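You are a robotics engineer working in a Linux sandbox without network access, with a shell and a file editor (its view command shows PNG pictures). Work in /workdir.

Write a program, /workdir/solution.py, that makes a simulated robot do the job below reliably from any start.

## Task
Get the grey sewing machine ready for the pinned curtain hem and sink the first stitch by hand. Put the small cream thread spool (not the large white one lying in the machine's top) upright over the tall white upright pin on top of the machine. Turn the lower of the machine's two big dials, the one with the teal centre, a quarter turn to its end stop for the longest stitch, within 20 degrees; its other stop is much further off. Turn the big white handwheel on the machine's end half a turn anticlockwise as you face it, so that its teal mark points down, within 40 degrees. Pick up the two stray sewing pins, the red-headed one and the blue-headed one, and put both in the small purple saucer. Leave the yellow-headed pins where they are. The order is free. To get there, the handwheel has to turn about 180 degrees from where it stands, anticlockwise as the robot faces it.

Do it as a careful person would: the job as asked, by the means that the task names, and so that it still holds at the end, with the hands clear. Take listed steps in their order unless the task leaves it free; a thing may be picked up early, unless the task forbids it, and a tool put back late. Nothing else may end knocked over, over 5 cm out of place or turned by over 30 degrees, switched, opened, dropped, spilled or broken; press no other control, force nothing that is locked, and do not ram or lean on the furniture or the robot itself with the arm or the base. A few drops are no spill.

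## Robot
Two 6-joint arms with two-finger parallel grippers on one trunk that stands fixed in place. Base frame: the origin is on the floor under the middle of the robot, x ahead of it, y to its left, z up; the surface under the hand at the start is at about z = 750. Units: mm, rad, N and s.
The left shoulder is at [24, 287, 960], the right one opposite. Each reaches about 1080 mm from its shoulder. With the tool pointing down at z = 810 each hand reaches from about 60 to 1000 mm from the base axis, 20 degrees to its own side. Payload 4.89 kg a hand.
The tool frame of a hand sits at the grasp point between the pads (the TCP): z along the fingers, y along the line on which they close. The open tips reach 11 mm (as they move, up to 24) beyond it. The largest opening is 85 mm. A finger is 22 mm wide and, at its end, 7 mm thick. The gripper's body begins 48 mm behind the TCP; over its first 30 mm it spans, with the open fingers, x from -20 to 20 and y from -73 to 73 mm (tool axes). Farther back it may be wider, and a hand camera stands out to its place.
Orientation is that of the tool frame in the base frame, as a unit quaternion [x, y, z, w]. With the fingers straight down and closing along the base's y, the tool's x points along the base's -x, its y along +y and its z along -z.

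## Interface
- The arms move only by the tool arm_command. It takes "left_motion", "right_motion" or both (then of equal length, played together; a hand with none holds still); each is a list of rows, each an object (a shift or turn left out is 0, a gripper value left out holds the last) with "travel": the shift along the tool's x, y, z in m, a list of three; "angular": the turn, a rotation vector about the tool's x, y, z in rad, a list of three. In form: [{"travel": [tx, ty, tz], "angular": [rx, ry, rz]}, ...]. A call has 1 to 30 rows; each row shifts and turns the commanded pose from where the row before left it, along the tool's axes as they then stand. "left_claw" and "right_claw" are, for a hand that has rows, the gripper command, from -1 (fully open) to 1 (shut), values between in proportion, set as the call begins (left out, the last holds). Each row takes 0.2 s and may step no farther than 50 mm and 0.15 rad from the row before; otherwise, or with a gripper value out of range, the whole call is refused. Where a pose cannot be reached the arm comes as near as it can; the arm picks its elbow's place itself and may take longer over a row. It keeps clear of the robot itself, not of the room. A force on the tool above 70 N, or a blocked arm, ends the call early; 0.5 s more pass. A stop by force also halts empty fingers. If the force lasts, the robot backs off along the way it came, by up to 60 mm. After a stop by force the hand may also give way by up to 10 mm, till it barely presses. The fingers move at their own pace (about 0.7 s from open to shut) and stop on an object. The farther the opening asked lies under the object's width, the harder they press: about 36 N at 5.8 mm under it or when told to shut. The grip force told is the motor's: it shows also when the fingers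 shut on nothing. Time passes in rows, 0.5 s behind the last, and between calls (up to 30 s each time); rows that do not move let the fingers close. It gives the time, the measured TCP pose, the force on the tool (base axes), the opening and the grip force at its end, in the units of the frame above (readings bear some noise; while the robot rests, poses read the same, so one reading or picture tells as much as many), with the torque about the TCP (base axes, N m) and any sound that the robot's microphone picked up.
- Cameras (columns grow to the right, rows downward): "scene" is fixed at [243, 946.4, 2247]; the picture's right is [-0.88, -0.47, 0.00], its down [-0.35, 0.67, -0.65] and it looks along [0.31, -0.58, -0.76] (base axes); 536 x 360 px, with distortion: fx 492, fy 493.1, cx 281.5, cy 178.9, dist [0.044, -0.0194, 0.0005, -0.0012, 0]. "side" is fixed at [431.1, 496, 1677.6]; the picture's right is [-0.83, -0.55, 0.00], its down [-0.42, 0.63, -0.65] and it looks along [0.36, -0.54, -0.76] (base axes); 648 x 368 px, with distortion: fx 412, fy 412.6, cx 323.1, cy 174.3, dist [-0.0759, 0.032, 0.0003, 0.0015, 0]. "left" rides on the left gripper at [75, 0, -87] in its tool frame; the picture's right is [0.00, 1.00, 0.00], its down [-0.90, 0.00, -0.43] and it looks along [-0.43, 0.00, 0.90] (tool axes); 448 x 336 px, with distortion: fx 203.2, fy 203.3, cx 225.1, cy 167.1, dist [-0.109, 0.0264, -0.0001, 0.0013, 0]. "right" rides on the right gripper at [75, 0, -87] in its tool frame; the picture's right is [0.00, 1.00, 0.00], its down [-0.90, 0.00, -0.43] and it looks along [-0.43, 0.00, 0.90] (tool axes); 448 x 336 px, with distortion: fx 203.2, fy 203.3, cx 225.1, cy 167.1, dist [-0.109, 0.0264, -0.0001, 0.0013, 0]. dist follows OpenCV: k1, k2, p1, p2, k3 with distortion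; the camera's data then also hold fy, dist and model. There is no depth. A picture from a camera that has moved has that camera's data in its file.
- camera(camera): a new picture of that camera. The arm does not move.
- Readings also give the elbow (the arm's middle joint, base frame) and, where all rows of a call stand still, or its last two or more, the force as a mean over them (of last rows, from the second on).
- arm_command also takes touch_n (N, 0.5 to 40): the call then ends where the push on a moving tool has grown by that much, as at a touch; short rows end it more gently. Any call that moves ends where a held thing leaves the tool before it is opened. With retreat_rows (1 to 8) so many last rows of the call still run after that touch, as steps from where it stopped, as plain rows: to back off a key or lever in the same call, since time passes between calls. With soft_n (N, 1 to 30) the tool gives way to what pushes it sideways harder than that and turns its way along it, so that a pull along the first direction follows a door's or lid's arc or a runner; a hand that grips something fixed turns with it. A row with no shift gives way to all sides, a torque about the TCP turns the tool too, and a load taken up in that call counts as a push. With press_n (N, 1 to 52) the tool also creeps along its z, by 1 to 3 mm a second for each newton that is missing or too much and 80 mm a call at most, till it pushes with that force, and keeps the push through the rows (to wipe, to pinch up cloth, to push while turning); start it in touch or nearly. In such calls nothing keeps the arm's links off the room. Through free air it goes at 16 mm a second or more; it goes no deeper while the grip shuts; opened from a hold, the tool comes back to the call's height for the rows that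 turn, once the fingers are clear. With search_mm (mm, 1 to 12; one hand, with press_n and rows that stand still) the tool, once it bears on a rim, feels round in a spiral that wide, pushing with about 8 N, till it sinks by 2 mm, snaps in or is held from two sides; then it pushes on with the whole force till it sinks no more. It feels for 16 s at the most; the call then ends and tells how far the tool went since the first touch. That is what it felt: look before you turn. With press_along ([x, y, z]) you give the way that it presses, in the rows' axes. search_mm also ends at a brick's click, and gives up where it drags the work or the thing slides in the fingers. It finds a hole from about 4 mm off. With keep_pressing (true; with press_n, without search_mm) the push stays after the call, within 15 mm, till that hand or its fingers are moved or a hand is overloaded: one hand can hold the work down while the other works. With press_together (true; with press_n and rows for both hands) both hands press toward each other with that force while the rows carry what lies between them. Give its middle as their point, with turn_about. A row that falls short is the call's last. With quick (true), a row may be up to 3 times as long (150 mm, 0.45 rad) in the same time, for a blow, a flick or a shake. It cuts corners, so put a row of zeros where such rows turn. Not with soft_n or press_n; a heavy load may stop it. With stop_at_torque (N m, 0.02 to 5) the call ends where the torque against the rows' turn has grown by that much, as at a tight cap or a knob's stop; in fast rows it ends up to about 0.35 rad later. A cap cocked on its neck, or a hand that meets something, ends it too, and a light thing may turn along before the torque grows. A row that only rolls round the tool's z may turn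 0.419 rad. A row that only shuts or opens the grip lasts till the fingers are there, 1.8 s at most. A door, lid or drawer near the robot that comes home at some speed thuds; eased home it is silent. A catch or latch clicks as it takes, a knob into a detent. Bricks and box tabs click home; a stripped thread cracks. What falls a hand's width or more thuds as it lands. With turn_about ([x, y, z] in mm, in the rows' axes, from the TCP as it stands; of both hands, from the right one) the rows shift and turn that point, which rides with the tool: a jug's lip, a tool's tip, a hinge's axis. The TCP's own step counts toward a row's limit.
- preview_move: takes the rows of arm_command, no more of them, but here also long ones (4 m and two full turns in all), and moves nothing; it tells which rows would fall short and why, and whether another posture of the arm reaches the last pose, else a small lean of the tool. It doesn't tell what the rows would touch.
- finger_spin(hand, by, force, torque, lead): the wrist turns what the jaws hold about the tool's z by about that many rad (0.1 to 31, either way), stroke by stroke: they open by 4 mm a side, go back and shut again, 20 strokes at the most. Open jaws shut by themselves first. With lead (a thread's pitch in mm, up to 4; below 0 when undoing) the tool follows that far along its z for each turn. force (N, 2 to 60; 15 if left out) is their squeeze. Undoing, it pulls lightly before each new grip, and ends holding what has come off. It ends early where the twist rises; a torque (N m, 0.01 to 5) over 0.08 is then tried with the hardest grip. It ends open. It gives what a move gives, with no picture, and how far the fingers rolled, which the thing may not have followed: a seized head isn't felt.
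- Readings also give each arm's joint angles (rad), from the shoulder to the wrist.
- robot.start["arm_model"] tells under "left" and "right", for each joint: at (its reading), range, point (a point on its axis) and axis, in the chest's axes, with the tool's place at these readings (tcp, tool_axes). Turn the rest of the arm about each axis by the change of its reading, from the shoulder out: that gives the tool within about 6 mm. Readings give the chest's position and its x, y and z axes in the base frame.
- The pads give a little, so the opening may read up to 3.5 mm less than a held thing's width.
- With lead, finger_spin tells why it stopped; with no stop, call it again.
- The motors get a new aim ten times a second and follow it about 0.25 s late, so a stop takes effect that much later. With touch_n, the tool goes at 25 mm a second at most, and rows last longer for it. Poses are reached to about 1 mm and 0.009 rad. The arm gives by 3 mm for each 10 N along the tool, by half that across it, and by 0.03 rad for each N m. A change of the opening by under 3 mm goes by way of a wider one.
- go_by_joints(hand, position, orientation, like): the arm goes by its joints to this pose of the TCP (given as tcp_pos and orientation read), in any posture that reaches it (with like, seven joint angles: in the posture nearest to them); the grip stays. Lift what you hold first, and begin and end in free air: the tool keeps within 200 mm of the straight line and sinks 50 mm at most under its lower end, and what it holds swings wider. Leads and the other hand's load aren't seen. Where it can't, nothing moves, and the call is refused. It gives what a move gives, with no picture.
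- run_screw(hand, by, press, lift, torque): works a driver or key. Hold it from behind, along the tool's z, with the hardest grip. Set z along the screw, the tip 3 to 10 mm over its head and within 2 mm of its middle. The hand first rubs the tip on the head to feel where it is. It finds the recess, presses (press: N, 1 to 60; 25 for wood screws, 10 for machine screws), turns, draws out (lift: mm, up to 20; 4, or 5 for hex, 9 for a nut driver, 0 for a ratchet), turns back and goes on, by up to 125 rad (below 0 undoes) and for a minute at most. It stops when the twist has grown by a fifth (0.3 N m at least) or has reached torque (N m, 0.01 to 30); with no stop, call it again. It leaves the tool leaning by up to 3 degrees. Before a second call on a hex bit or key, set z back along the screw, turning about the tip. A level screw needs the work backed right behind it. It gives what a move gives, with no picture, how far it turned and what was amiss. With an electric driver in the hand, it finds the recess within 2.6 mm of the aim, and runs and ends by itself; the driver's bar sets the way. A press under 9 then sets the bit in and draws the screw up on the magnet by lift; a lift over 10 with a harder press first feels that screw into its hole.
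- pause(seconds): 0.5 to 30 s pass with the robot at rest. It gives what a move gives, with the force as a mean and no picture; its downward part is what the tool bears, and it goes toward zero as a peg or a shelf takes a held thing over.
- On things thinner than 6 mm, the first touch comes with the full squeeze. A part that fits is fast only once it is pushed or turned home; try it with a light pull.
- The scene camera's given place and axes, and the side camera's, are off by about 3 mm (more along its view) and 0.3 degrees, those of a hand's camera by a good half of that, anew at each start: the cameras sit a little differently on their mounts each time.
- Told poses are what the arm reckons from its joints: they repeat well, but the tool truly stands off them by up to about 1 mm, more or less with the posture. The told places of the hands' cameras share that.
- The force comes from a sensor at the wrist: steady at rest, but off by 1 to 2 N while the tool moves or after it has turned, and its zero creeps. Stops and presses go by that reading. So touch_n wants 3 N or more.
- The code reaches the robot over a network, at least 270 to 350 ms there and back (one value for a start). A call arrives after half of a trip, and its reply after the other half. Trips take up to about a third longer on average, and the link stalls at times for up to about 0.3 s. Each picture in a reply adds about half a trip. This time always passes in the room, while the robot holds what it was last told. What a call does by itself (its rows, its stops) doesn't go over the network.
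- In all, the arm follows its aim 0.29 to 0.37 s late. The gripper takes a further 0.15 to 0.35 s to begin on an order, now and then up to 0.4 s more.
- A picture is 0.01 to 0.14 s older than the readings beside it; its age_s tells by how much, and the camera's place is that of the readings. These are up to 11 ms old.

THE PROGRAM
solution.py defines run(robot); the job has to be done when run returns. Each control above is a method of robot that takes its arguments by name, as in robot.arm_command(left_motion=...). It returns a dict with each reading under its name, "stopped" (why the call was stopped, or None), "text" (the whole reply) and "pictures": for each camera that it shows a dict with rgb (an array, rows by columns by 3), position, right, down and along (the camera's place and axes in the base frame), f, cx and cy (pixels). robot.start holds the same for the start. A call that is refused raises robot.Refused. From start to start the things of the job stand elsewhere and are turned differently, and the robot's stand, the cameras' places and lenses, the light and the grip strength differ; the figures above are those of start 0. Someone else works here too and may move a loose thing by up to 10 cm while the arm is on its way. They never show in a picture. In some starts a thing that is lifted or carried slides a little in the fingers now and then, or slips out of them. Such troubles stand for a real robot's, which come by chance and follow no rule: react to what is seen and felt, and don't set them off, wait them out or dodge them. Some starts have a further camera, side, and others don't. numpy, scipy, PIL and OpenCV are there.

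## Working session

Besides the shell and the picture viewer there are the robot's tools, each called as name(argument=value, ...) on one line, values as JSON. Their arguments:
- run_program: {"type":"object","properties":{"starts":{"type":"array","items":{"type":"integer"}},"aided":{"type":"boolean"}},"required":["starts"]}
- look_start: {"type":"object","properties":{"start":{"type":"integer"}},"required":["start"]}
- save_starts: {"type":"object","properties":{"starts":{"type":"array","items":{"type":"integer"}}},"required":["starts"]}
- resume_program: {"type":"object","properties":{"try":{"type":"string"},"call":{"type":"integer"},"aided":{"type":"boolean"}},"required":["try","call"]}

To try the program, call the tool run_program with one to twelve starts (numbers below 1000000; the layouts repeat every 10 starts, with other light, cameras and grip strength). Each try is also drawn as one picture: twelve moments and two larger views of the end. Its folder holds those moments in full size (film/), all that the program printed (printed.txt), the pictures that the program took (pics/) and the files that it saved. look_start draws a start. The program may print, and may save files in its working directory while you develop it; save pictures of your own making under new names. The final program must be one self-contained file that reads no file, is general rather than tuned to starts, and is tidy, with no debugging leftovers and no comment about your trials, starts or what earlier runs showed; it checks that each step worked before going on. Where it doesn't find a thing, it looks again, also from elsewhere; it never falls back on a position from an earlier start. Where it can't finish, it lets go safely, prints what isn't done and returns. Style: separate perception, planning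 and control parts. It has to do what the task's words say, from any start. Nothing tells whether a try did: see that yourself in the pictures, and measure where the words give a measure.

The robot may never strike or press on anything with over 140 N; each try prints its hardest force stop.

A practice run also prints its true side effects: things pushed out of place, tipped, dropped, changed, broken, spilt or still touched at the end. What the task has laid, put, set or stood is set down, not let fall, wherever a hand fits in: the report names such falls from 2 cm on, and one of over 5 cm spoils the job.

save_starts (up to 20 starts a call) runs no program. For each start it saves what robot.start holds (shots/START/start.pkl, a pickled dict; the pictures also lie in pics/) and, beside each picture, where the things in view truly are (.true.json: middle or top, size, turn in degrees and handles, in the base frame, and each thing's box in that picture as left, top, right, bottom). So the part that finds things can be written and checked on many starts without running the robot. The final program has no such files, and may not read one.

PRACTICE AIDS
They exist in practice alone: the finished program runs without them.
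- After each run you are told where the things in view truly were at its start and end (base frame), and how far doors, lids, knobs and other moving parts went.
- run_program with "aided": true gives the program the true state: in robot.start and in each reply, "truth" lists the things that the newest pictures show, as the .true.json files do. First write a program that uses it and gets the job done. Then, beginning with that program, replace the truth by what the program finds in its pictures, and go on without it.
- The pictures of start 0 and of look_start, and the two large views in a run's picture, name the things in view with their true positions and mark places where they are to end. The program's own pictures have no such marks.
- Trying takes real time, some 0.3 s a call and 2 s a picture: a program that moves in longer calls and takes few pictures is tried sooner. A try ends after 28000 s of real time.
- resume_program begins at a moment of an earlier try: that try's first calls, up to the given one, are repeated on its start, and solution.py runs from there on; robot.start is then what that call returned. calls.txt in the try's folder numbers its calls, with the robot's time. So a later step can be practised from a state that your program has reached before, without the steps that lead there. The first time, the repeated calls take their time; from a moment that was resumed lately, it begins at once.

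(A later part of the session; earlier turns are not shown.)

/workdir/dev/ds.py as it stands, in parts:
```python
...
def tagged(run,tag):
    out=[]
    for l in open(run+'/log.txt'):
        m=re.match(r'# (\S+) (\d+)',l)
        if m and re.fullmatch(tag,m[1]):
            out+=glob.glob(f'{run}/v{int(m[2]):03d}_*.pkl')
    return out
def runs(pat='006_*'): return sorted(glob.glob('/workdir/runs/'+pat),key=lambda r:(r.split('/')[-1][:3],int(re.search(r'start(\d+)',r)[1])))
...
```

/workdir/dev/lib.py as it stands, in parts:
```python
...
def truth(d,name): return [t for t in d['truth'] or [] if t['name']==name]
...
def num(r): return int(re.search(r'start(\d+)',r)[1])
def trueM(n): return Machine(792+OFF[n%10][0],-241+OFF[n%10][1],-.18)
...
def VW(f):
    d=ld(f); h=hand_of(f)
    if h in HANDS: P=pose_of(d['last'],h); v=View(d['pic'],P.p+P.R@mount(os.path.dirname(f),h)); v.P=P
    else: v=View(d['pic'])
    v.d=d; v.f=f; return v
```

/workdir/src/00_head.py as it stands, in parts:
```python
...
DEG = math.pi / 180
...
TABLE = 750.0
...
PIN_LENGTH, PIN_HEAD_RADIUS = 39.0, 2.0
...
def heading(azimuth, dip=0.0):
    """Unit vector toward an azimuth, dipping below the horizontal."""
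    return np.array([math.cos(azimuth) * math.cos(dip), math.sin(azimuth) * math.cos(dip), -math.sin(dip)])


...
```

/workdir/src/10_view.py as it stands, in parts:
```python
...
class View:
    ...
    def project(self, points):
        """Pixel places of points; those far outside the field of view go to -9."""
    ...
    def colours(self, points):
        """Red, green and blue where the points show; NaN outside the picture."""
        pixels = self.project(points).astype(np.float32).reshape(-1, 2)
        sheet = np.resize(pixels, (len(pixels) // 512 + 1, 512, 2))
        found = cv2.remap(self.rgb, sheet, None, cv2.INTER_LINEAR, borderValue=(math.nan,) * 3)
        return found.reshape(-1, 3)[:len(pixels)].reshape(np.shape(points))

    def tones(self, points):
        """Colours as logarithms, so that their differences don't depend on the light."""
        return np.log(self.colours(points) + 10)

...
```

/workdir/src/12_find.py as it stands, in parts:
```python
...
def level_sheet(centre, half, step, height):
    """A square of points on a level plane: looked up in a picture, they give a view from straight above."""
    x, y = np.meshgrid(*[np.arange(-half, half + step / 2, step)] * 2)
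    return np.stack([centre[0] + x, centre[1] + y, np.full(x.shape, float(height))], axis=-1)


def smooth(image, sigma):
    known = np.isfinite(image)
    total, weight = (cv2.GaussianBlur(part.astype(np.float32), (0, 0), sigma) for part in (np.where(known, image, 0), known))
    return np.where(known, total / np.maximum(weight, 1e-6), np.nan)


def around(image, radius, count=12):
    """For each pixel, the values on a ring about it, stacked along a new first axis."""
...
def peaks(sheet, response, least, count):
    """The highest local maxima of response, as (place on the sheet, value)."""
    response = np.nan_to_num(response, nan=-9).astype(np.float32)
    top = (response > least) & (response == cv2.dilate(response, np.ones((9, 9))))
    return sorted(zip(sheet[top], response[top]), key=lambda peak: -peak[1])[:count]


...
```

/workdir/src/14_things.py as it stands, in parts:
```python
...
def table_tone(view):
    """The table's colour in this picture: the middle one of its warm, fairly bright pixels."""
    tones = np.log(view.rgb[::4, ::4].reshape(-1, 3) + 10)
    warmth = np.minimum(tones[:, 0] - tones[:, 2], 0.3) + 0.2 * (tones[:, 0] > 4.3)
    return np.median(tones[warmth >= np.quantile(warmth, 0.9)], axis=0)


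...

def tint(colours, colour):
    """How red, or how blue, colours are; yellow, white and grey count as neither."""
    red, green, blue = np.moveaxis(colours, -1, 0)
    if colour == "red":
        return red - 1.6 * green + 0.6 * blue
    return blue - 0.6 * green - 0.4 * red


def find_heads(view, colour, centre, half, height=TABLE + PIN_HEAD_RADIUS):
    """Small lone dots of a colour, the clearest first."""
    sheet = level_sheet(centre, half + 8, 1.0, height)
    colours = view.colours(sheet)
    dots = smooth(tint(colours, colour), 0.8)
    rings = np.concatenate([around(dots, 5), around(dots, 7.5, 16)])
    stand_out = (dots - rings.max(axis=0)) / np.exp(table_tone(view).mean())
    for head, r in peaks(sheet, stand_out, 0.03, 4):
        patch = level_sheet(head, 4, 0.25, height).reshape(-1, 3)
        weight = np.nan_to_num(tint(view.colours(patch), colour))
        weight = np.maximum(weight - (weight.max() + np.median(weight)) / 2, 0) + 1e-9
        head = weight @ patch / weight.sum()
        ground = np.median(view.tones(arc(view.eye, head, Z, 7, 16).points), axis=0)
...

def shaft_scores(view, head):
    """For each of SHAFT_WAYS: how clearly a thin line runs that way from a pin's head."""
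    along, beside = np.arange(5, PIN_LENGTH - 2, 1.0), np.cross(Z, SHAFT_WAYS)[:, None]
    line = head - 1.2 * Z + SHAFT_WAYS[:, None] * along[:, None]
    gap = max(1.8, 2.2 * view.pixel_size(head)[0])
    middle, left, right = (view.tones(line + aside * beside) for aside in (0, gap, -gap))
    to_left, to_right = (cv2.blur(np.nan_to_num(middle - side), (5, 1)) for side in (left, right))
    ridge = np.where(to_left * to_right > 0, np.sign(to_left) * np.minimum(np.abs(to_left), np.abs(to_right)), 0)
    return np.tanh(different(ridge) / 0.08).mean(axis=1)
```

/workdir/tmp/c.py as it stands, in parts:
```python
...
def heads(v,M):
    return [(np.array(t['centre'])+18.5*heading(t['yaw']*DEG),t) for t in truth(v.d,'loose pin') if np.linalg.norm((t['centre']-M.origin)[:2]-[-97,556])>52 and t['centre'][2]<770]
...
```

View /workdir/tmp/z.png

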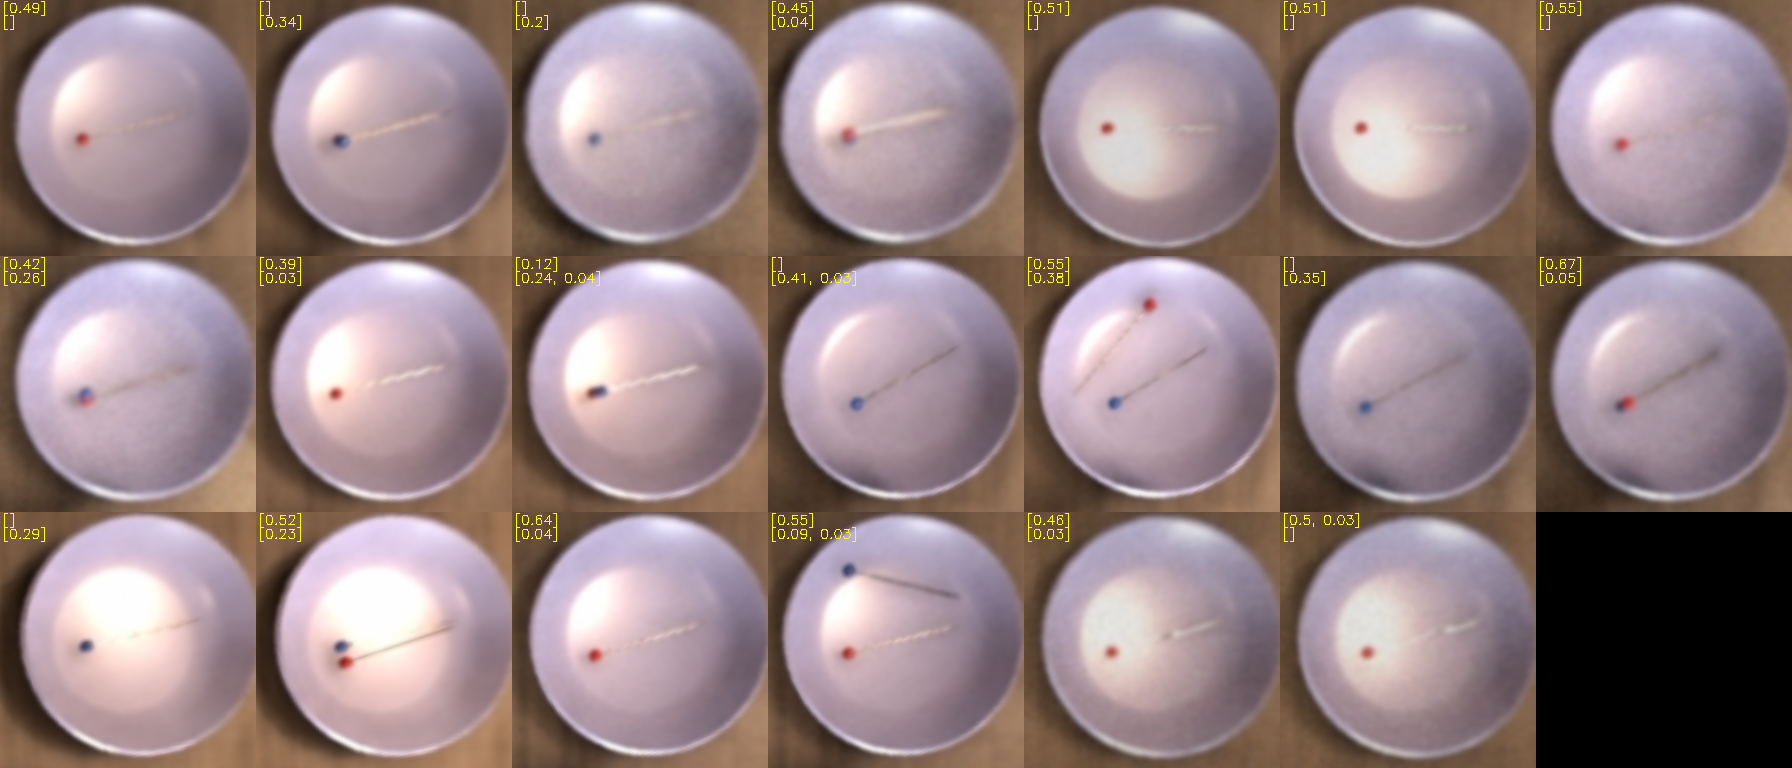

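```bash
cd /workdir && python3 - <<'E'
s=open('src/14_things.py').read()
a=s.index('def tint'); b=s.index('def shaft_scores')
s=s[:a]+'''def tint(colours, colour):
    """How red, or how blue, colours are; yellow, white and grey count as neither."""
    return colours @ {"red": [1, -1.6, 0.6], "blue": [-0.4, -0.6, 1]}[colour] / (colours.mean(axis=-1) + 30)


def find_heads(view, colour, centre, half, height=TABLE + PIN_HEAD_RADIUS):
    """Small lone dots of a colour, the clearest first."""
    sheet = level_sheet(centre, half + 8, 1.0, height)
    dots = smooth(tint(view.colours(sheet), colour), 0.8)
    ground = np.maximum(around(dots, 5).max(axis=0), around(dots, 7.5, 16).max(axis=0))
    for head, r in peaks(sheet, dots - np.maximum(ground, tint(np.exp(table_tone(view)), colour)), 0.08, 4):
        patch = level_sheet(head, 4, 0.25, height).reshape(-1, 3)
        weight = np.nan_to_num(tint(view.colours(patch), colour))
        weight = np.maximum(weight - (weight.max() + np.median(weight)) / 2, 0) + 1e-9
        head = weight @ patch / weight.sum()
        ground = view.tones(arc(view.eye, head, Z, 7, 16).points) - table_tone(view)
        yield head, r, ground.mean(-1).min(), np.median(ground.mean(-1))


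'''+s[b:]
open('src/14_things.py','w').write(s)
E
python3 tmp/c.py | cut -c1-170 | head -30
cat > tmp/d.py <<'E'
from c import *
O=[]
for r in runs():
    M=trueM(num(r))
    for tag in('survey','survey2','saucer','pinpre','pintop','spooltop','spoolpre','oversaucer'):
      for f in tagged(r,tag):
        v=VW(f)
        for h,t in heads(v,M):
            if h[2]<753:
                h[2]=752
                for col in('red','blue'): O+=[('pin',v,p,h,heading(t['yaw']*DEG)) for p,q,*_ in find_heads(v,col,h,10) if q>.2 and np.linalg.norm(p-h)<3]
        for nm,fn,z in(('small saucer',find_saucer,763),('thread spool',find_standing_spool,800)):
            for t in truth(v.d,nm):
                c=np.array(t['centre'])
                if c[2]<790: O+=[(nm,v,np.r_[p[:2],z],np.r_[c[:2],z],0*X) for p,_,q,*_ in fn(v,c,5) if q>.8 and np.linalg.norm((p-c)[:2])<4][:1]
for nm in('pin','small saucer','thread spool',None):
  for cols in([0,1],[2,3,4],[0,1,2,3,4]):
    A=[];B=[]
    for k,v,p,t,hd in O:
        D=np.linalg.norm(t-v.eye)
        if nm not in(None,k) or D>300: continue
        w=D/203/np.hypot(.45,D*.002)
        J=np.column_stack([[1,0],[0,1]]+[v.project(t-v.P.R[:,i])-v.project(t) for i in range(3)]+[v.project(t+hd)-v.project(t)])
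        A.append(J[:,cols+[5]]*w); B.append((v.project(p)-v.project(t))*w)
    A=np.concatenate(A);B=np.concatenate(B); x=np.linalg.lstsq(A,B,rcond=None)[0]; print(nm,len(B)//2,cols,x.round(2),B.std().round(2),(B-A@x).std().round(2))
E
python3 tmp/d.py
```

```text
('survey', 'red') 17 err [-0.2 -0.2] [0.6 0.5] min [ 0.3  -0.18 -0.12  0.    0.22  1.04] max [  0.57   0.18   0.27 168.     0.88   4.58] badshaft 2 [1.04 1.34]
('survey', 'blue') 16 err [-0.2  0.2] [0.6 0.5] min [ 0.24 -0.25 -0.18  0.    0.21  1.04] max [  0.42   0.08   0.25 172.     0.85   6.28] badshaft 2 [1.23 1.1 ]
('survey2', 'blue') 11 err [-0.2  0.3] [0.8 0.7] min [ 0.4  -0.28 -0.23  0.    0.19  1.05] max [  0.54   0.13   0.32 143.     0.83   5.86] badshaft 3 [1.26 1.29 3.14]
('saucer', 'red') 19 err [ 0.1 -0.4] [0.5 1. ] min [ 0.1  -0.31 -0.06  0.    0.22  1.63] max [0.83 0.8  0.87 3.   0.96 9.25] badshaft 0 []
('saucer', 'blue') 13 err [ 0.2 -0.5] [0.7 1.1] min [ 0.14 -0.18 -0.02  0.    0.24  1.17] max [0.51 0.63 0.7  4.   0.9  9.12] badshaft 0 []
('pinpre', 'red') 11 err [ 0.  -0.2] [0.7 0.4] min [ 0.42 -0.3  -0.14  0.    0.32  1.31] max [ 0.64 -0.03  0.03  1.    0.98  3.05] badshaft 0 []
('pinpre', 'blue') 14 err [0.2 0.4] [0.6 0.5] min [ 0.23 -0.39 -0.23  0.    0.3   1.12] max [ 0.54  0.03  0.1  58.    1.    9.36] badshaft 3 [1.12 1.22 1.22]
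('pintop', 'red') 11 err [-0.3 -0.6] [0.5 0.8] min [ 0.47 -0.13 -0.01  0.    0.29  2.19] max [0.63 0.55 0.64 5.   1.   8.4 ] badshaft 0 []
('pintop', 'blue') 16 err [0.  0.3] [0.5 0.5] min [ 0.28 -0.37 -0.19  0.    0.36  1.23] max [ 0.64 -0.03  0.07  1.    1.   10.24] badshaft 0 []
('survey2', 'red') 10 err [-0.1 -0.1] [0.6 0.6] min [ 0.29 -0.24 -0.08  0.    0.4   1.68] max [0.64 0.18 0.23 1.   0.94 6.26] badshaft 0 []
  false [ 0.37 -0.14  0.11] blue tart8/v042_left [-130.0, 450.0] [128.0, 233.0]
  false [ 0.34 -0.15 -0.03] red tart4/v007_left [3.0, 387.0] [167.0, 198.0]
  false [ 0.31 -0.42  0.11] red tart1/v040_left [10.0, 491.0] [284.0, 212.0]
  false [ 0.21 -1.43 -0.56] red tart6/v040_left [-110.0, 583.0] [340.0, 252.0]
  false [0.19 0.05 0.1 ] red tart1/v007_left [9.0, 491.0] [256.0, 189.0]
  false [0.18 0.52 0.68] red tart9/v056_left [42.0, 442.0] [257.0, 285.0]
  false [ 0.14 -0.09 -0.02] red tart3/v007_left [-87.0, 554.0] [305.0, 112.0]
  false [ 0.14 -0.3   0.13] red tart3/v058_left [-84.0, 553.0] [335.0, 152.0]
  false [ 0.13 -0.25 -0.06] red tart6/v007_left [-88.0, 556.0] [307.0, 111.0]
  false [ 0.12 -0.29 -0.07] red tart0/v007_left [-88.0, 556.0] [309.0, 111.0]
  false [ 0.12 -0.51 -0.04] red tart3/v056_left [-84.0, 556.0] [332.0, 195.0]
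  false [ 0.12 -0.21 -0.08] red tart5/v007_left [-88.0, 553.0] [305.0, 109.0]
  false [ 0.11 -0.54  0.  ] red tart1/v070_left [-89.0, 552.0] [380.0, 194.0]
  false [0.11 0.02 0.2 ] red tart6/v042_left [-86.0, 556.0] [210.0, 294.0]
  false [ 0.1  -0.34 -0.09] red tart4/v007_left [-88.0, 557.0] [306.0, 112.0]
  false [ 0.09 -0.15 -0.04] red tart0/v040_left [-100.0, 579.0] [344.0, 97.0]
  false [ 0.09 -0.97 -0.03] red tart0/v040_left [-86.0, 555.0] [322.0, 129.0]
  false [ 0.09 -1.67 -1.15] blue tart0/v038_left [32.0, 639.0] [387.0, 257.0]
  false [ 0.09 -0.55  0.03] red tart1/v038_left [-89.0, 552.0] [379.0, 195.0]
  false [ 0.09 -1.84 -1.7 ] red tart3/v007_left [239.0, 148.0] [59.0, 329.0]
pin 141 [0, 1] [-0.06 -0.16 -0.09] 1.06 1.05
pin 141 [2, 3, 4] [-0.17  0.08  0.15 -0.09] 1.06 1.05
pin 141 [0, 1, 2, 3, 4] [-0.94 -0.76  0.42 -0.76  0.5  -0.09] 1.06 1.02
small saucer 78 [0, 1] [ 0.46 -0.44  0.  ] 1.29 1.07
small saucer 78 [2, 3, 4] [-0.06 -0.4  -0.93  0.  ] 1.29 0.96
small saucer 78 [0, 1, 2, 3, 4] [ 0.22  0.73 -0.67 -0.2  -1.21  0.  ] 1.29 0.95
thread spool 35 [0, 1] [0.19 0.29 0.  ] 0.93 0.93
thread spool 35 [2, 3, 4] [ 0.12 -0.15  0.39  0.  ] 0.93 0.92
thread spool 35 [0, 1, 2, 3, 4] [ 0.87 -0.72  0.68  0.66  0.75  0.  ] 0.93 0.9
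None 254 [0, 1] [ 0.13 -0.18 -0.1 ] 1.14 1.11
None 254 [2, 3, 4] [-0.12 -0.14 -0.17 -0.1 ] 1.14 1.1
None 254 [0, 1, 2, 3, 4] [-0.21 -0.13 -0.02 -0.33 -0.11 -0.1 ] 1.14 1.1
```

```bash
cd /workdir && ls . src dev && cat mk.sh && cat src/00_head.py && cat src/10_view.py
```

```text
.:
__pycache__
dev
mk.sh
pics
runs
shots
solution.py
src
start0
tmp

dev:
base.py
cam.py
dbg.py
ds.py
e1.py
e2.py
e3.py
e4.py
e5.py
fake.py
lib.py
mos.py

src:
00_head.py
10_view.py
12_find.py
14_things.py
20_kin.py
25_plan.py
30_ctl.py
#!/bin/bash
cd /workdir; cat src/00_head.py src/20_kin.py src/25_plan.py src/30_ctl.py dev/dbg.py dev/$1.py > solution.py; python3 -m py_compile solution.py; date
"""Gets the sewing machine ready: spool on its pin, stitch length dial to its stop,
handwheel half a turn, and the two stray pins into the saucer.

The file has three parts: perception (pictures to places), planning (places to
arm postures and paths) and control (paths to robot calls, and the job's steps).
Lengths are in mm, angles in rad, and places in the base frame unless said otherwise.
"""
import itertools
import math
from collections import namedtuple

import cv2
import numpy as np
from scipy.optimize import least_squares
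from scipy.spatial.distance import cdist
from scipy.spatial.transform import Rotation

X, Y, Z = np.eye(3)
DEG = math.pi / 180
HANDS = ("left", "right")
TABLE = 750.0
OPEN = 85.0
CAMERA_AT, CAMERA_PITCH = np.array([75.0, 0.0, -87.5]), 25.5 * DEG

# Sizes of the things. Places on the machine are (u, v, h): u runs from the handwheel's
# end toward the needle, v from the handwheel's axis toward the dials, h up from the table.
WHEEL_FACE, WHEEL_RADIUS = np.array([-27.0, 0.0, 226.0]), 34.0
DIAL_FACE, DIAL_RADIUS, DIAL_HUB_RADIUS = np.array([70.6, 73.5, 133.0]), 34.5, 14.5
UPPER_DIAL_FACE, UPPER_DIAL_RADIUS = np.array([63.5, 74.5, 227.5]), 23.0
POST_SEAT, POST_TIP, POST_RADIUS = np.array([36.9, -35.0, 288.0]), np.array([36.9, -35.0, 345.0]), 3.0
SPOOL_RADIUS, THREAD_RADIUS, SPOOL_HEIGHT = 14.5, 13.2, 56.0
SAUCER_RADIUS, SAUCER_HEIGHT = 37.5, 14.0
PIN_LENGTH, PIN_HEAD_RADIUS = 39.0, 2.0

Pose = namedtuple("Pose", "p R")
Spool = namedtuple("Spool", "centre axis")  # the axis points from its foot to its top
Pin = namedtuple("Pin", "head shaft")  # the shaft points from its head to its point


def unit(v):
    return v / np.linalg.norm(v, axis=-1, keepdims=True)


def turn(axis, angle):
    """Rotation matrix about a unit axis; an array of angles gives a stack of them."""
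    return Rotation.from_rotvec(np.multiply.outer(angle, axis)).as_matrix()


def heading(azimuth, dip=0.0):
    """Unit vector toward an azimuth, dipping below the horizontal."""
    return np.array([math.cos(azimuth) * math.cos(dip), math.sin(azimuth) * math.cos(dip), -math.sin(dip)])


def wrap(angle):
    return (angle + math.pi) % (2 * math.pi) - math.pi


def shifted(pose, by):
    return Pose(pose.p + by, pose.R)


def swung(pose, centre, axis, angle):
    """The pose after a turn about the axis through centre."""
    R = turn(axis, angle)
    return Pose(centre + R @ (pose.p - centre), R @ pose.R)


class Machine:
    """Where the sewing machine stands."""

    def __init__(self, x, y, yaw, z=TABLE):
        self.origin, self.yaw = np.array([x, y, z]), yaw
        self.axes = turn(Z, yaw)
        self.u, self.v = self.axes[:, 0], self.axes[:, 1]

    def place(self, local):
        return self.origin + np.asarray(local, float) @ self.axes.T

    def local(self, points):
        return (points - self.origin) @ self.axes


# ======================================================================================
# Perception
# ======================================================================================

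SHAFT_WAYS = np.array([heading(azimuth * DEG) for azimuth in range(360)])

# Points on a thing's outline and, for each, the way out of the thing, square to the line of sight.
Outline = namedtuple("Outline", "points out")


class View:
    """A picture and the geometry of the camera that took it."""

    def __init__(self, picture, eye=None):
        self.rgb = cv2.GaussianBlur(np.asarray(picture["rgb"], np.float32), (0, 0), 0.6)
        self.eye = np.asarray(picture["position"] if eye is None else eye, float)
        self.axes = unit(np.array([picture["right"], picture["down"], picture["along"]], float))
        self.focal = float(picture["f"])
        self.lens = np.array([[self.focal, 0, picture["cx"]], [0, picture.get("fy", self.focal), picture["cy"]], [0, 0, 1]])
        self.bend = np.asarray(picture.get("dist", np.zeros(5)), float)

    def project(self, points):
        """Pixel places of points; those far outside the field of view go to -9."""
        local = (points - self.eye) @ self.axes.T
        x, y = np.moveaxis(local[..., :2] / np.maximum(local[..., 2:], 1e-3), -1, 0)
        k1, k2, p1, p2, k3 = self.bend
        r = x * x + y * y
        gain = 1 + r * (k1 + r * (k2 + r * k3))
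        bent = np.stack([x * gain + 2 * p1 * x * y + p2 * (r + 2 * x * x), y * gain + 2 * p2 * x * y + p1 * (r + 2 * y * y)], -1)
        return np.where(r[..., None] < 3, bent * np.diag(self.lens)[:2] + self.lens[:2, 2], -9)

    def colours(self, points):
        """Red, green and blue where the points show; NaN outside the picture."""
        pixels = self.project(points).astype(np.float32).reshape(-1, 2)
        sheet = np.resize(pixels, (len(pixels) // 512 + 1, 512, 2))
        found = cv2.remap(self.rgb, sheet, None, cv2.INTER_LINEAR, borderValue=(math.nan,) * 3)
        return found.reshape(-1, 3)[:len(pixels)].reshape(np.shape(points))

    def tones(self, points):
        """Colours as logarithms, so that their differences don't depend on the light."""
        return np.log(self.colours(points) + 10)

    def hit(self, pixels, height):
        """Where the lines of sight of pixels meet the level plane at height."""
        flat = cv2.undistortPointsIter(np.asarray(pixels, float).reshape(-1, 1, 2), self.lens, self.bend, None, None,
                                       (cv2.TERM_CRITERIA_COUNT, 20, 0))[:, 0]
        rays = np.column_stack([flat, np.ones(len(flat))]) @ self.axes
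        return self.eye + rays * ((height - self.eye[2]) / np.minimum(rays[:, 2:], -1e-3))

    def pixel_size(self, points):
        return np.linalg.norm(points - self.eye, axis=-1, keepdims=True) / self.focal

    def steps(self, outline, offsets, gap):
        """The relative fall in colour from inside to outside, over gap pixels, at pixel offsets across the outline."""
        across = (outline.out * self.pixel_size(outline.points))[..., None, :]
        inside, outside = (self.colours(outline.points[..., None, :] + across * (np.asarray(offsets) + side)[:, None])
                           for side in (-gap / 2, gap / 2))
        return np.nan_to_num((inside - outside) / ((inside + outside).mean(axis=-2, keepdims=True) / 2 + 20))


def brighter(step):
    return np.maximum(step.mean(axis=-1), 0)


def darker(step):
    return brighter(-step)


def different(step):
    return np.sqrt(np.square(step).mean(axis=-1) + 3 * step.var(axis=-1))


def joined(*outlines):
    return Outline(*(np.concatenate(part, axis=-2) for part in zip(*outlines)))


def outline_along(eye, points, tangents, outward):
    out = unit(np.cross(tangents, points - eye))
    return Outline(points, out * np.sign(np.sum(out * outward, axis=-1, keepdims=True)))


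def segment(eye, a, b, outward, count):
    a, b, outward = (np.asarray(v, float)[..., None, :] for v in (a, b, outward))
    return outline_along(eye, a + (b - a) * np.linspace(0.1, 0.9, count)[:, None], b - a, outward)


def toward_eye(eye, centre, axis):
    """The way from an axis to the eye, square to that axis, and the way square to both."""
    side = unit(np.cross(axis, eye - centre) + 1e-9)
    return np.cross(side, axis), side


def arc(eye, centre, axis, radius, count, first=-180, last=180):
    """Part of a circle; its angles (degrees) count from the side that is nearest to the eye."""
    near, side = (v[..., None, :] for v in toward_eye(eye, centre, axis))
    angles = (first + (last - first) * (np.arange(count)[:, None] + 0.5) / count) * DEG
    radial = np.cos(angles) * near + np.sin(angles) * side
    return outline_along(eye, centre[..., None, :] + radius * radial, np.cos(angles) * side - np.sin(angles) * near, radial)


def flanks(eye, a, b, radius, count):
    """The two straight sides of a cylinder from a to b."""
    near, side = toward_eye(eye, a, unit(b - a))
    lean = radius / np.maximum(np.sum((eye - a) * near, axis=-1, keepdims=True), 2 * radius)
    ways = [lean * near + sign * np.sqrt(1 - lean ** 2) * side for sign in (1, -1)]
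    return joined(*(segment(eye, a + radius * way, b + radius * way, way, count) for way in ways))


def edge_score(view, outline, kind, gap):
    """From 0 to 1: how well the picture bears out each of a stack of outlines."""
    return np.tanh(kind(view.steps(outline, [0], gap))[..., 0] / 0.25).mean(axis=-1)


def grid(*ranges):
    return np.stack(np.meshgrid(*ranges, indexing="ij"), axis=-1).reshape(-1, len(ranges))


def fit(model, guess, spread, reaches=(5, 3, 2, 2)):
    """Adjusts parameters until the model's outlines lie on edges of the pictures.

    model(parameters) lists (view, outline, kind of edge); spread is how well guess is known.
    Returns the parameters and the share of the outline that ends on an edge.
    """
    guess = best = np.asarray(guess, float)
    for reach in reaches:
        offsets, found = np.arange(-reach, reach + 0.01, 0.25), []
        for view, outline, kind in model(best):
            strength = kind(view.steps(outline, offsets, 2))
            peak = (strength * np.exp(-0.5 * (offsets / reach) ** 2)).argmax(axis=1)
            height = strength[np.arange(len(peak)), peak]
            crest = np.maximum(strength - 0.75 * height[:, None], 0) * (np.abs(offsets - offsets[peak, None]) <= 1.5) + 1e-9
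            edge = outline.points + outline.out * view.pixel_size(outline.points) * (crest @ offsets / crest.sum(axis=1))[:, None]
            found.append((unit(edge - view.eye), np.tanh((height / 0.1) ** 2)))
        trust = np.concatenate([weight for _, weight in found])

        def misses(parameters):
            return np.concatenate([view.focal * np.sum(outline.out * (rays - unit(outline.points - view.eye)), axis=1)
                                   for (view, outline, _), (rays, _) in zip(model(parameters), found)])

        for _ in range(4):
            miss = misses(best)
            slopes = np.column_stack([(misses(best + nudge) - miss) * 100 for nudge in np.diag(spread) / 100])
            weighted = slopes.T * trust / (1 + (miss / (0.3 * reach)) ** 2)
            best = best - spread * np.linalg.solve(weighted @ slopes + np.eye(len(best)), weighted @ miss + (best - guess) / spread)
    return best, float(np.mean(trust * (np.abs(misses(best)) < 1.0)))


def find_mount(picture, pose):
    """The true place of a hand's camera in the tool frame, from how the open gripper shows in its picture."""
    edges = [((8.9, 0, -50.3), (8.9, 8, -48.1), Z, 6), ((8.9, 8, -48.1), (8.9, 15.6, -48.1), Z, 6),
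             ((8.9, 15.6, -48.1), (8.9, 15.6, -50.7), Y, 4), ((19.8, 17.7, -63.4), (19.8, 31.2, -47.8), -Y, 12),
             ((-10.5, 42.5, -24.4), (-10.5, 42.5, 10.2), -X, 8), ((-10.5, 42.5, 10.2), (11.3, 42.6, 10.1), Z, 6)]
    view = View(picture, pose.p + pose.R @ CAMERA_AT)
    points, out = joined(*(segment(CAMERA_AT, side * a, side * b, side * outward, count)
                           for side in (X + Y + Z, X - Y + Z) for a, b, outward, count in edges))

    def gripper(mount):
        return Outline(view.eye + (points - mount[..., None, :]) @ pose.R.T, out @ pose.R.T)

    mounts = CAMERA_AT + grid(*[np.arange(-5, 5.1)] * 3)
    guess = mounts[edge_score(view, gripper(mounts), darker, 5).argmax()]
    mount, support = fit(lambda mount: [(view, gripper(mount), darker)], guess, np.full(3, 3.0), (4, 2, 2))
    return mount if support > 0.7 else None
```

```bash
cd /workdir && cat src/12_find.py && cat src/14_things.py
```

```text
def tealer(step):
    return np.maximum(-step[..., 0], 0)


def level_sheet(centre, half, step, height):
    """A square of points on a level plane: looked up in a picture, they give a view from straight above."""
    x, y = np.meshgrid(*[np.arange(-half, half + step / 2, step)] * 2)
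    return np.stack([centre[0] + x, centre[1] + y, np.full(x.shape, float(height))], axis=-1)


def smooth(image, sigma):
    known = np.isfinite(image)
    total, weight = (cv2.GaussianBlur(part.astype(np.float32), (0, 0), sigma) for part in (np.where(known, image, 0), known))
    return np.where(known, total / np.maximum(weight, 1e-6), np.nan)


def around(image, radius, count=12):
    """For each pixel, the values on a ring about it, stacked along a new first axis."""
    height, width = image.shape
    edge = math.ceil(radius)
    padded = np.pad(image, edge, constant_values=np.nan)
    shifts = [np.round(edge + radius * heading(2 * math.pi * k / count)[:2]).astype(int) for k in range(count)]
    return np.array([padded[row:row + height, column:column + width] for row, column in shifts])


def peaks(sheet, response, least, count):
    """The highest local maxima of response, as (place on the sheet, value)."""
    response = np.nan_to_num(response, nan=-9).astype(np.float32)
    top = (response > least) & (response == cv2.dilate(response, np.ones((9, 9))))
    return sorted(zip(sheet[top], response[top]), key=lambda peak: -peak[1])[:count]


def knob_edges(view, face, outward, radius, depth, collar):
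    """The far rim of a knob's white face, and the near rim of its teal collar or, without one, of its own back."""
    return [(view, arc(view.eye, face, outward, radius, 14, 95, 265), brighter),
            (view, arc(view.eye, face - depth * outward, outward, collar or radius, 10, -60, 60), tealer if collar else brighter)]


def wheel_edges(view, machine):
    return knob_edges(view, machine.place(WHEEL_FACE + 1.4 * X), -machine.u, WHEEL_RADIUS, 23.5, None)


def dial_edges(view, machine):
    hub = arc(view.eye, machine.place(DIAL_FACE + 1.2 * Y), machine.v, DIAL_HUB_RADIUS, 14)
    return knob_edges(view, machine.place(DIAL_FACE), machine.v, DIAL_RADIUS - 0.9, 23.4, 36.8) + [(view, hub, tealer)]


def post_edges(view, machine):
    return [(view, flanks(view.eye, machine.place(POST_SEAT + 12 * Z), machine.place(POST_TIP), POST_RADIUS, 7), brighter)]


def machine_edges(view, machine):
    upper_dial = knob_edges(view, machine.place(UPPER_DIAL_FACE), machine.v, UPPER_DIAL_RADIUS, 24.0, 28.4)
    return wheel_edges(view, machine) + dial_edges(view, machine) + upper_dial + post_edges(view, machine)


def fit_machine(sights, guess, reaches=(3, 2, 2)):
    """Refines the machine's place from (view, edge model) pairs. Returns it with the fit's support."""
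    def model(place):
        return [part for view, edges in sights for part in edges(view, Machine(*place))]

    place, support = fit(model, [*guess.origin[:2], guess.yaw, TABLE], np.array([15, 15, 0.15, 0.5]), reaches)
    return Machine(*place), support


def find_machine(view, centre, half):
    """Looks for the dial's teal hub with the other knobs around it, anywhere in a square of the table."""
    sheet = level_sheet(centre, half, 2.5, TABLE + DIAL_FACE[2])
    teal = view.tones(sheet) @ [-1, 0.5, 0.5]
    trials = []
    for hub, _ in peaks(sheet, smooth(teal, 2) - smooth(teal, 7), 0.05, 12):
        toward = math.atan2(*(view.eye - hub)[1::-1])
        for yaw in toward - np.arange(10, 171, 5) * DEG:
            machine = Machine(*(hub - turn(Z, yaw) @ (DIAL_FACE + 3 * Y))[:2], wrap(yaw))
            score = sum(edge_score(view, outline, kind, 4) * len(outline.points) for _, outline, kind in machine_edges(view, machine))
            trials.append((score, machine))
    trials.sort(key=lambda trial: -trial[0])
    fits = [fit_machine([(view, machine_edges)], machine, (4, 2, 2)) for _, machine in trials[:2]]
    machine, support = max(fits, key=lambda result: result[1], default=(None, 0))
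    return machine, support, [round(t[0]) for t in trials[:1]+[t for t in trials if np.linalg.norm(t[1].origin-machine.origin)>60][:1]]


def bluer(step):
    return np.maximum(step[..., 2], 0)


def rim_contrast(image, inner, outer, enough):
    """For each pixel, from 0 to 1: how far all round the image is higher at radius inner than at radius outer."""
    return np.clip(np.nan_to_num(around(image, inner, 16) - around(image, outer, 16)) / enough, 0, 1).mean(axis=0)


def table_tone(view):
    """The table's colour in this picture: the middle one of its warm, fairly bright pixels."""
    tones = np.log(view.rgb[::4, ::4].reshape(-1, 3) + 10)
    warmth = np.minimum(tones[:, 0] - tones[:, 2], 0.3) + 0.2 * (tones[:, 0] > 4.3)
    return np.median(tones[warmth >= np.quantile(warmth, 0.9)], axis=0)


def find_saucer(view, centre, half):
    """The middle of the purple saucer's foot, if it shows within half of centre."""
    sheet = level_sheet(centre, half + 46, 2.0, TABLE + SAUCER_HEIGHT)
    blue = smooth(view.tones(sheet) @ [0, -0.75, 1], 0.8)
    for middle, r in peaks(sheet, smooth(rim_contrast(blue, SAUCER_RADIUS / 2 - 2.5, SAUCER_RADIUS / 2 + 2.5, 0.2), 1), 0.4, 5):
        def rim(place):
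            return [(view, arc(view.eye, np.append(place, TABLE + SAUCER_HEIGHT - 1), Z, SAUCER_RADIUS, 48), bluer)]

        place, support = fit(rim, middle[:2], np.full(2, 10.0))
        inside = arc(view.eye, np.append(place, middle[2]), Z, 0.85 * SAUCER_RADIUS, 24).points
        tones = np.nan_to_num(view.tones(inside) - table_tone(view))
        yield np.append(place, TABLE), r, support, np.median(tones @ [0.5, -1, 0.5]), np.median(tones @ [0, -1, 1])


def spool_edges(view, spool):
    """The spool's silhouette, and its bore where an end faces the camera."""
    eye = view.eye
    foot, top = (spool.centre + end * SPOOL_HEIGHT / 2 * spool.axis for end in (-1, 1))
    ends = []
    for end, outward in ((foot, -spool.axis), (top, spool.axis)):
        middle = 180 if (eye - end) @ outward > 0 else 0
        ends.append(arc(eye, end, outward, SPOOL_RADIUS, 14, middle - 85, middle + 85))
    return [(view, joined(*ends, flanks(eye, foot, top - 8 * spool.axis, THREAD_RADIUS, 6)), different)]


def standing_edges(view, place):
    top = np.append(place, TABLE + SPOOL_HEIGHT)
    return [(view, arc(view.eye, top, Z, SPOOL_RADIUS, 24, 70, 290), different), (view, arc(view.eye, top, Z, 3.4, 10), darker),
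            (view, arc(view.eye, top - 2 * Z, Z, SPOOL_RADIUS, 8, -60, 60), brighter),
            (view, arc(view.eye, top - (SPOOL_HEIGHT - 1.5) * Z, Z, SPOOL_RADIUS, 12, -80, 80), brighter)]


def find_standing_spool(view, centre, half):
    """Looks for the spool's bright top with the dark bore in it."""
    sheet = level_sheet(centre, half + 20, 1.5, TABLE + SPOOL_HEIGHT)
    light = smooth((view.tones(sheet) - table_tone(view)).mean(axis=-1), 0.8)
    face = np.sort(around(light, 6), axis=0)[1]
    for top, r in peaks(sheet, np.minimum(face, 0.5) * np.maximum(face - light, 0), 0.03, 8):
        place, support = fit(lambda place: standing_edges(view, place), top[:2], np.full(2, 3.0), (3, 2))
        yield np.append(place, TABLE + SPOOL_HEIGHT / 2), r, support, 0


def tint(colours, colour):
    """How red, or how blue, colours are; yellow, white and grey count as neither."""
    return colours @ {"red": [1, -1.6, 0.6], "blue": [-0.4, -0.6, 1]}[colour] / (colours.mean(axis=-1) + 30)


def find_heads(view, colour, centre, half, height=TABLE + PIN_HEAD_RADIUS):
    """Small lone dots of a colour, the clearest first."""
    sheet = level_sheet(centre, half + 8, 1.0, height)
    dots = smooth(tint(view.colours(sheet), colour), 0.8)
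    ground = np.maximum(around(dots, 5).max(axis=0), around(dots, 7.5, 16).max(axis=0))
    for head, r in peaks(sheet, dots - np.maximum(ground, tint(np.exp(table_tone(view)), colour)), 0.08, 4):
        patch = level_sheet(head, 4, 0.25, height).reshape(-1, 3)
        weight = np.nan_to_num(tint(view.colours(patch), colour))
        weight = np.maximum(weight - (weight.max() + np.median(weight)) / 2, 0) + 1e-9
        head = weight @ patch / weight.sum()
        ground = view.tones(arc(view.eye, head, Z, 7, 16).points) - table_tone(view)
        yield head, r, ground.mean(-1).min(), np.median(ground.mean(-1))


def shaft_scores(view, head):
    """For each of SHAFT_WAYS: how clearly a thin line runs that way from a pin's head."""
    along, beside = np.arange(5, PIN_LENGTH - 2, 1.0), np.cross(Z, SHAFT_WAYS)[:, None]
    line = head - 1.2 * Z + SHAFT_WAYS[:, None] * along[:, None]
    gap = max(1.8, 2.2 * view.pixel_size(head)[0])
    middle, left, right = (view.tones(line + aside * beside) for aside in (0, gap, -gap))
    to_left, to_right = (cv2.blur(np.nan_to_num(middle - side), (5, 1)) for side in (left, right))
    ridge = np.where(to_left * to_right > 0, np.sign(to_left) * np.minimum(np.abs(to_left), np.abs(to_right)), 0)
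    return np.tanh(different(ridge) / 0.08).mean(axis=1)
```

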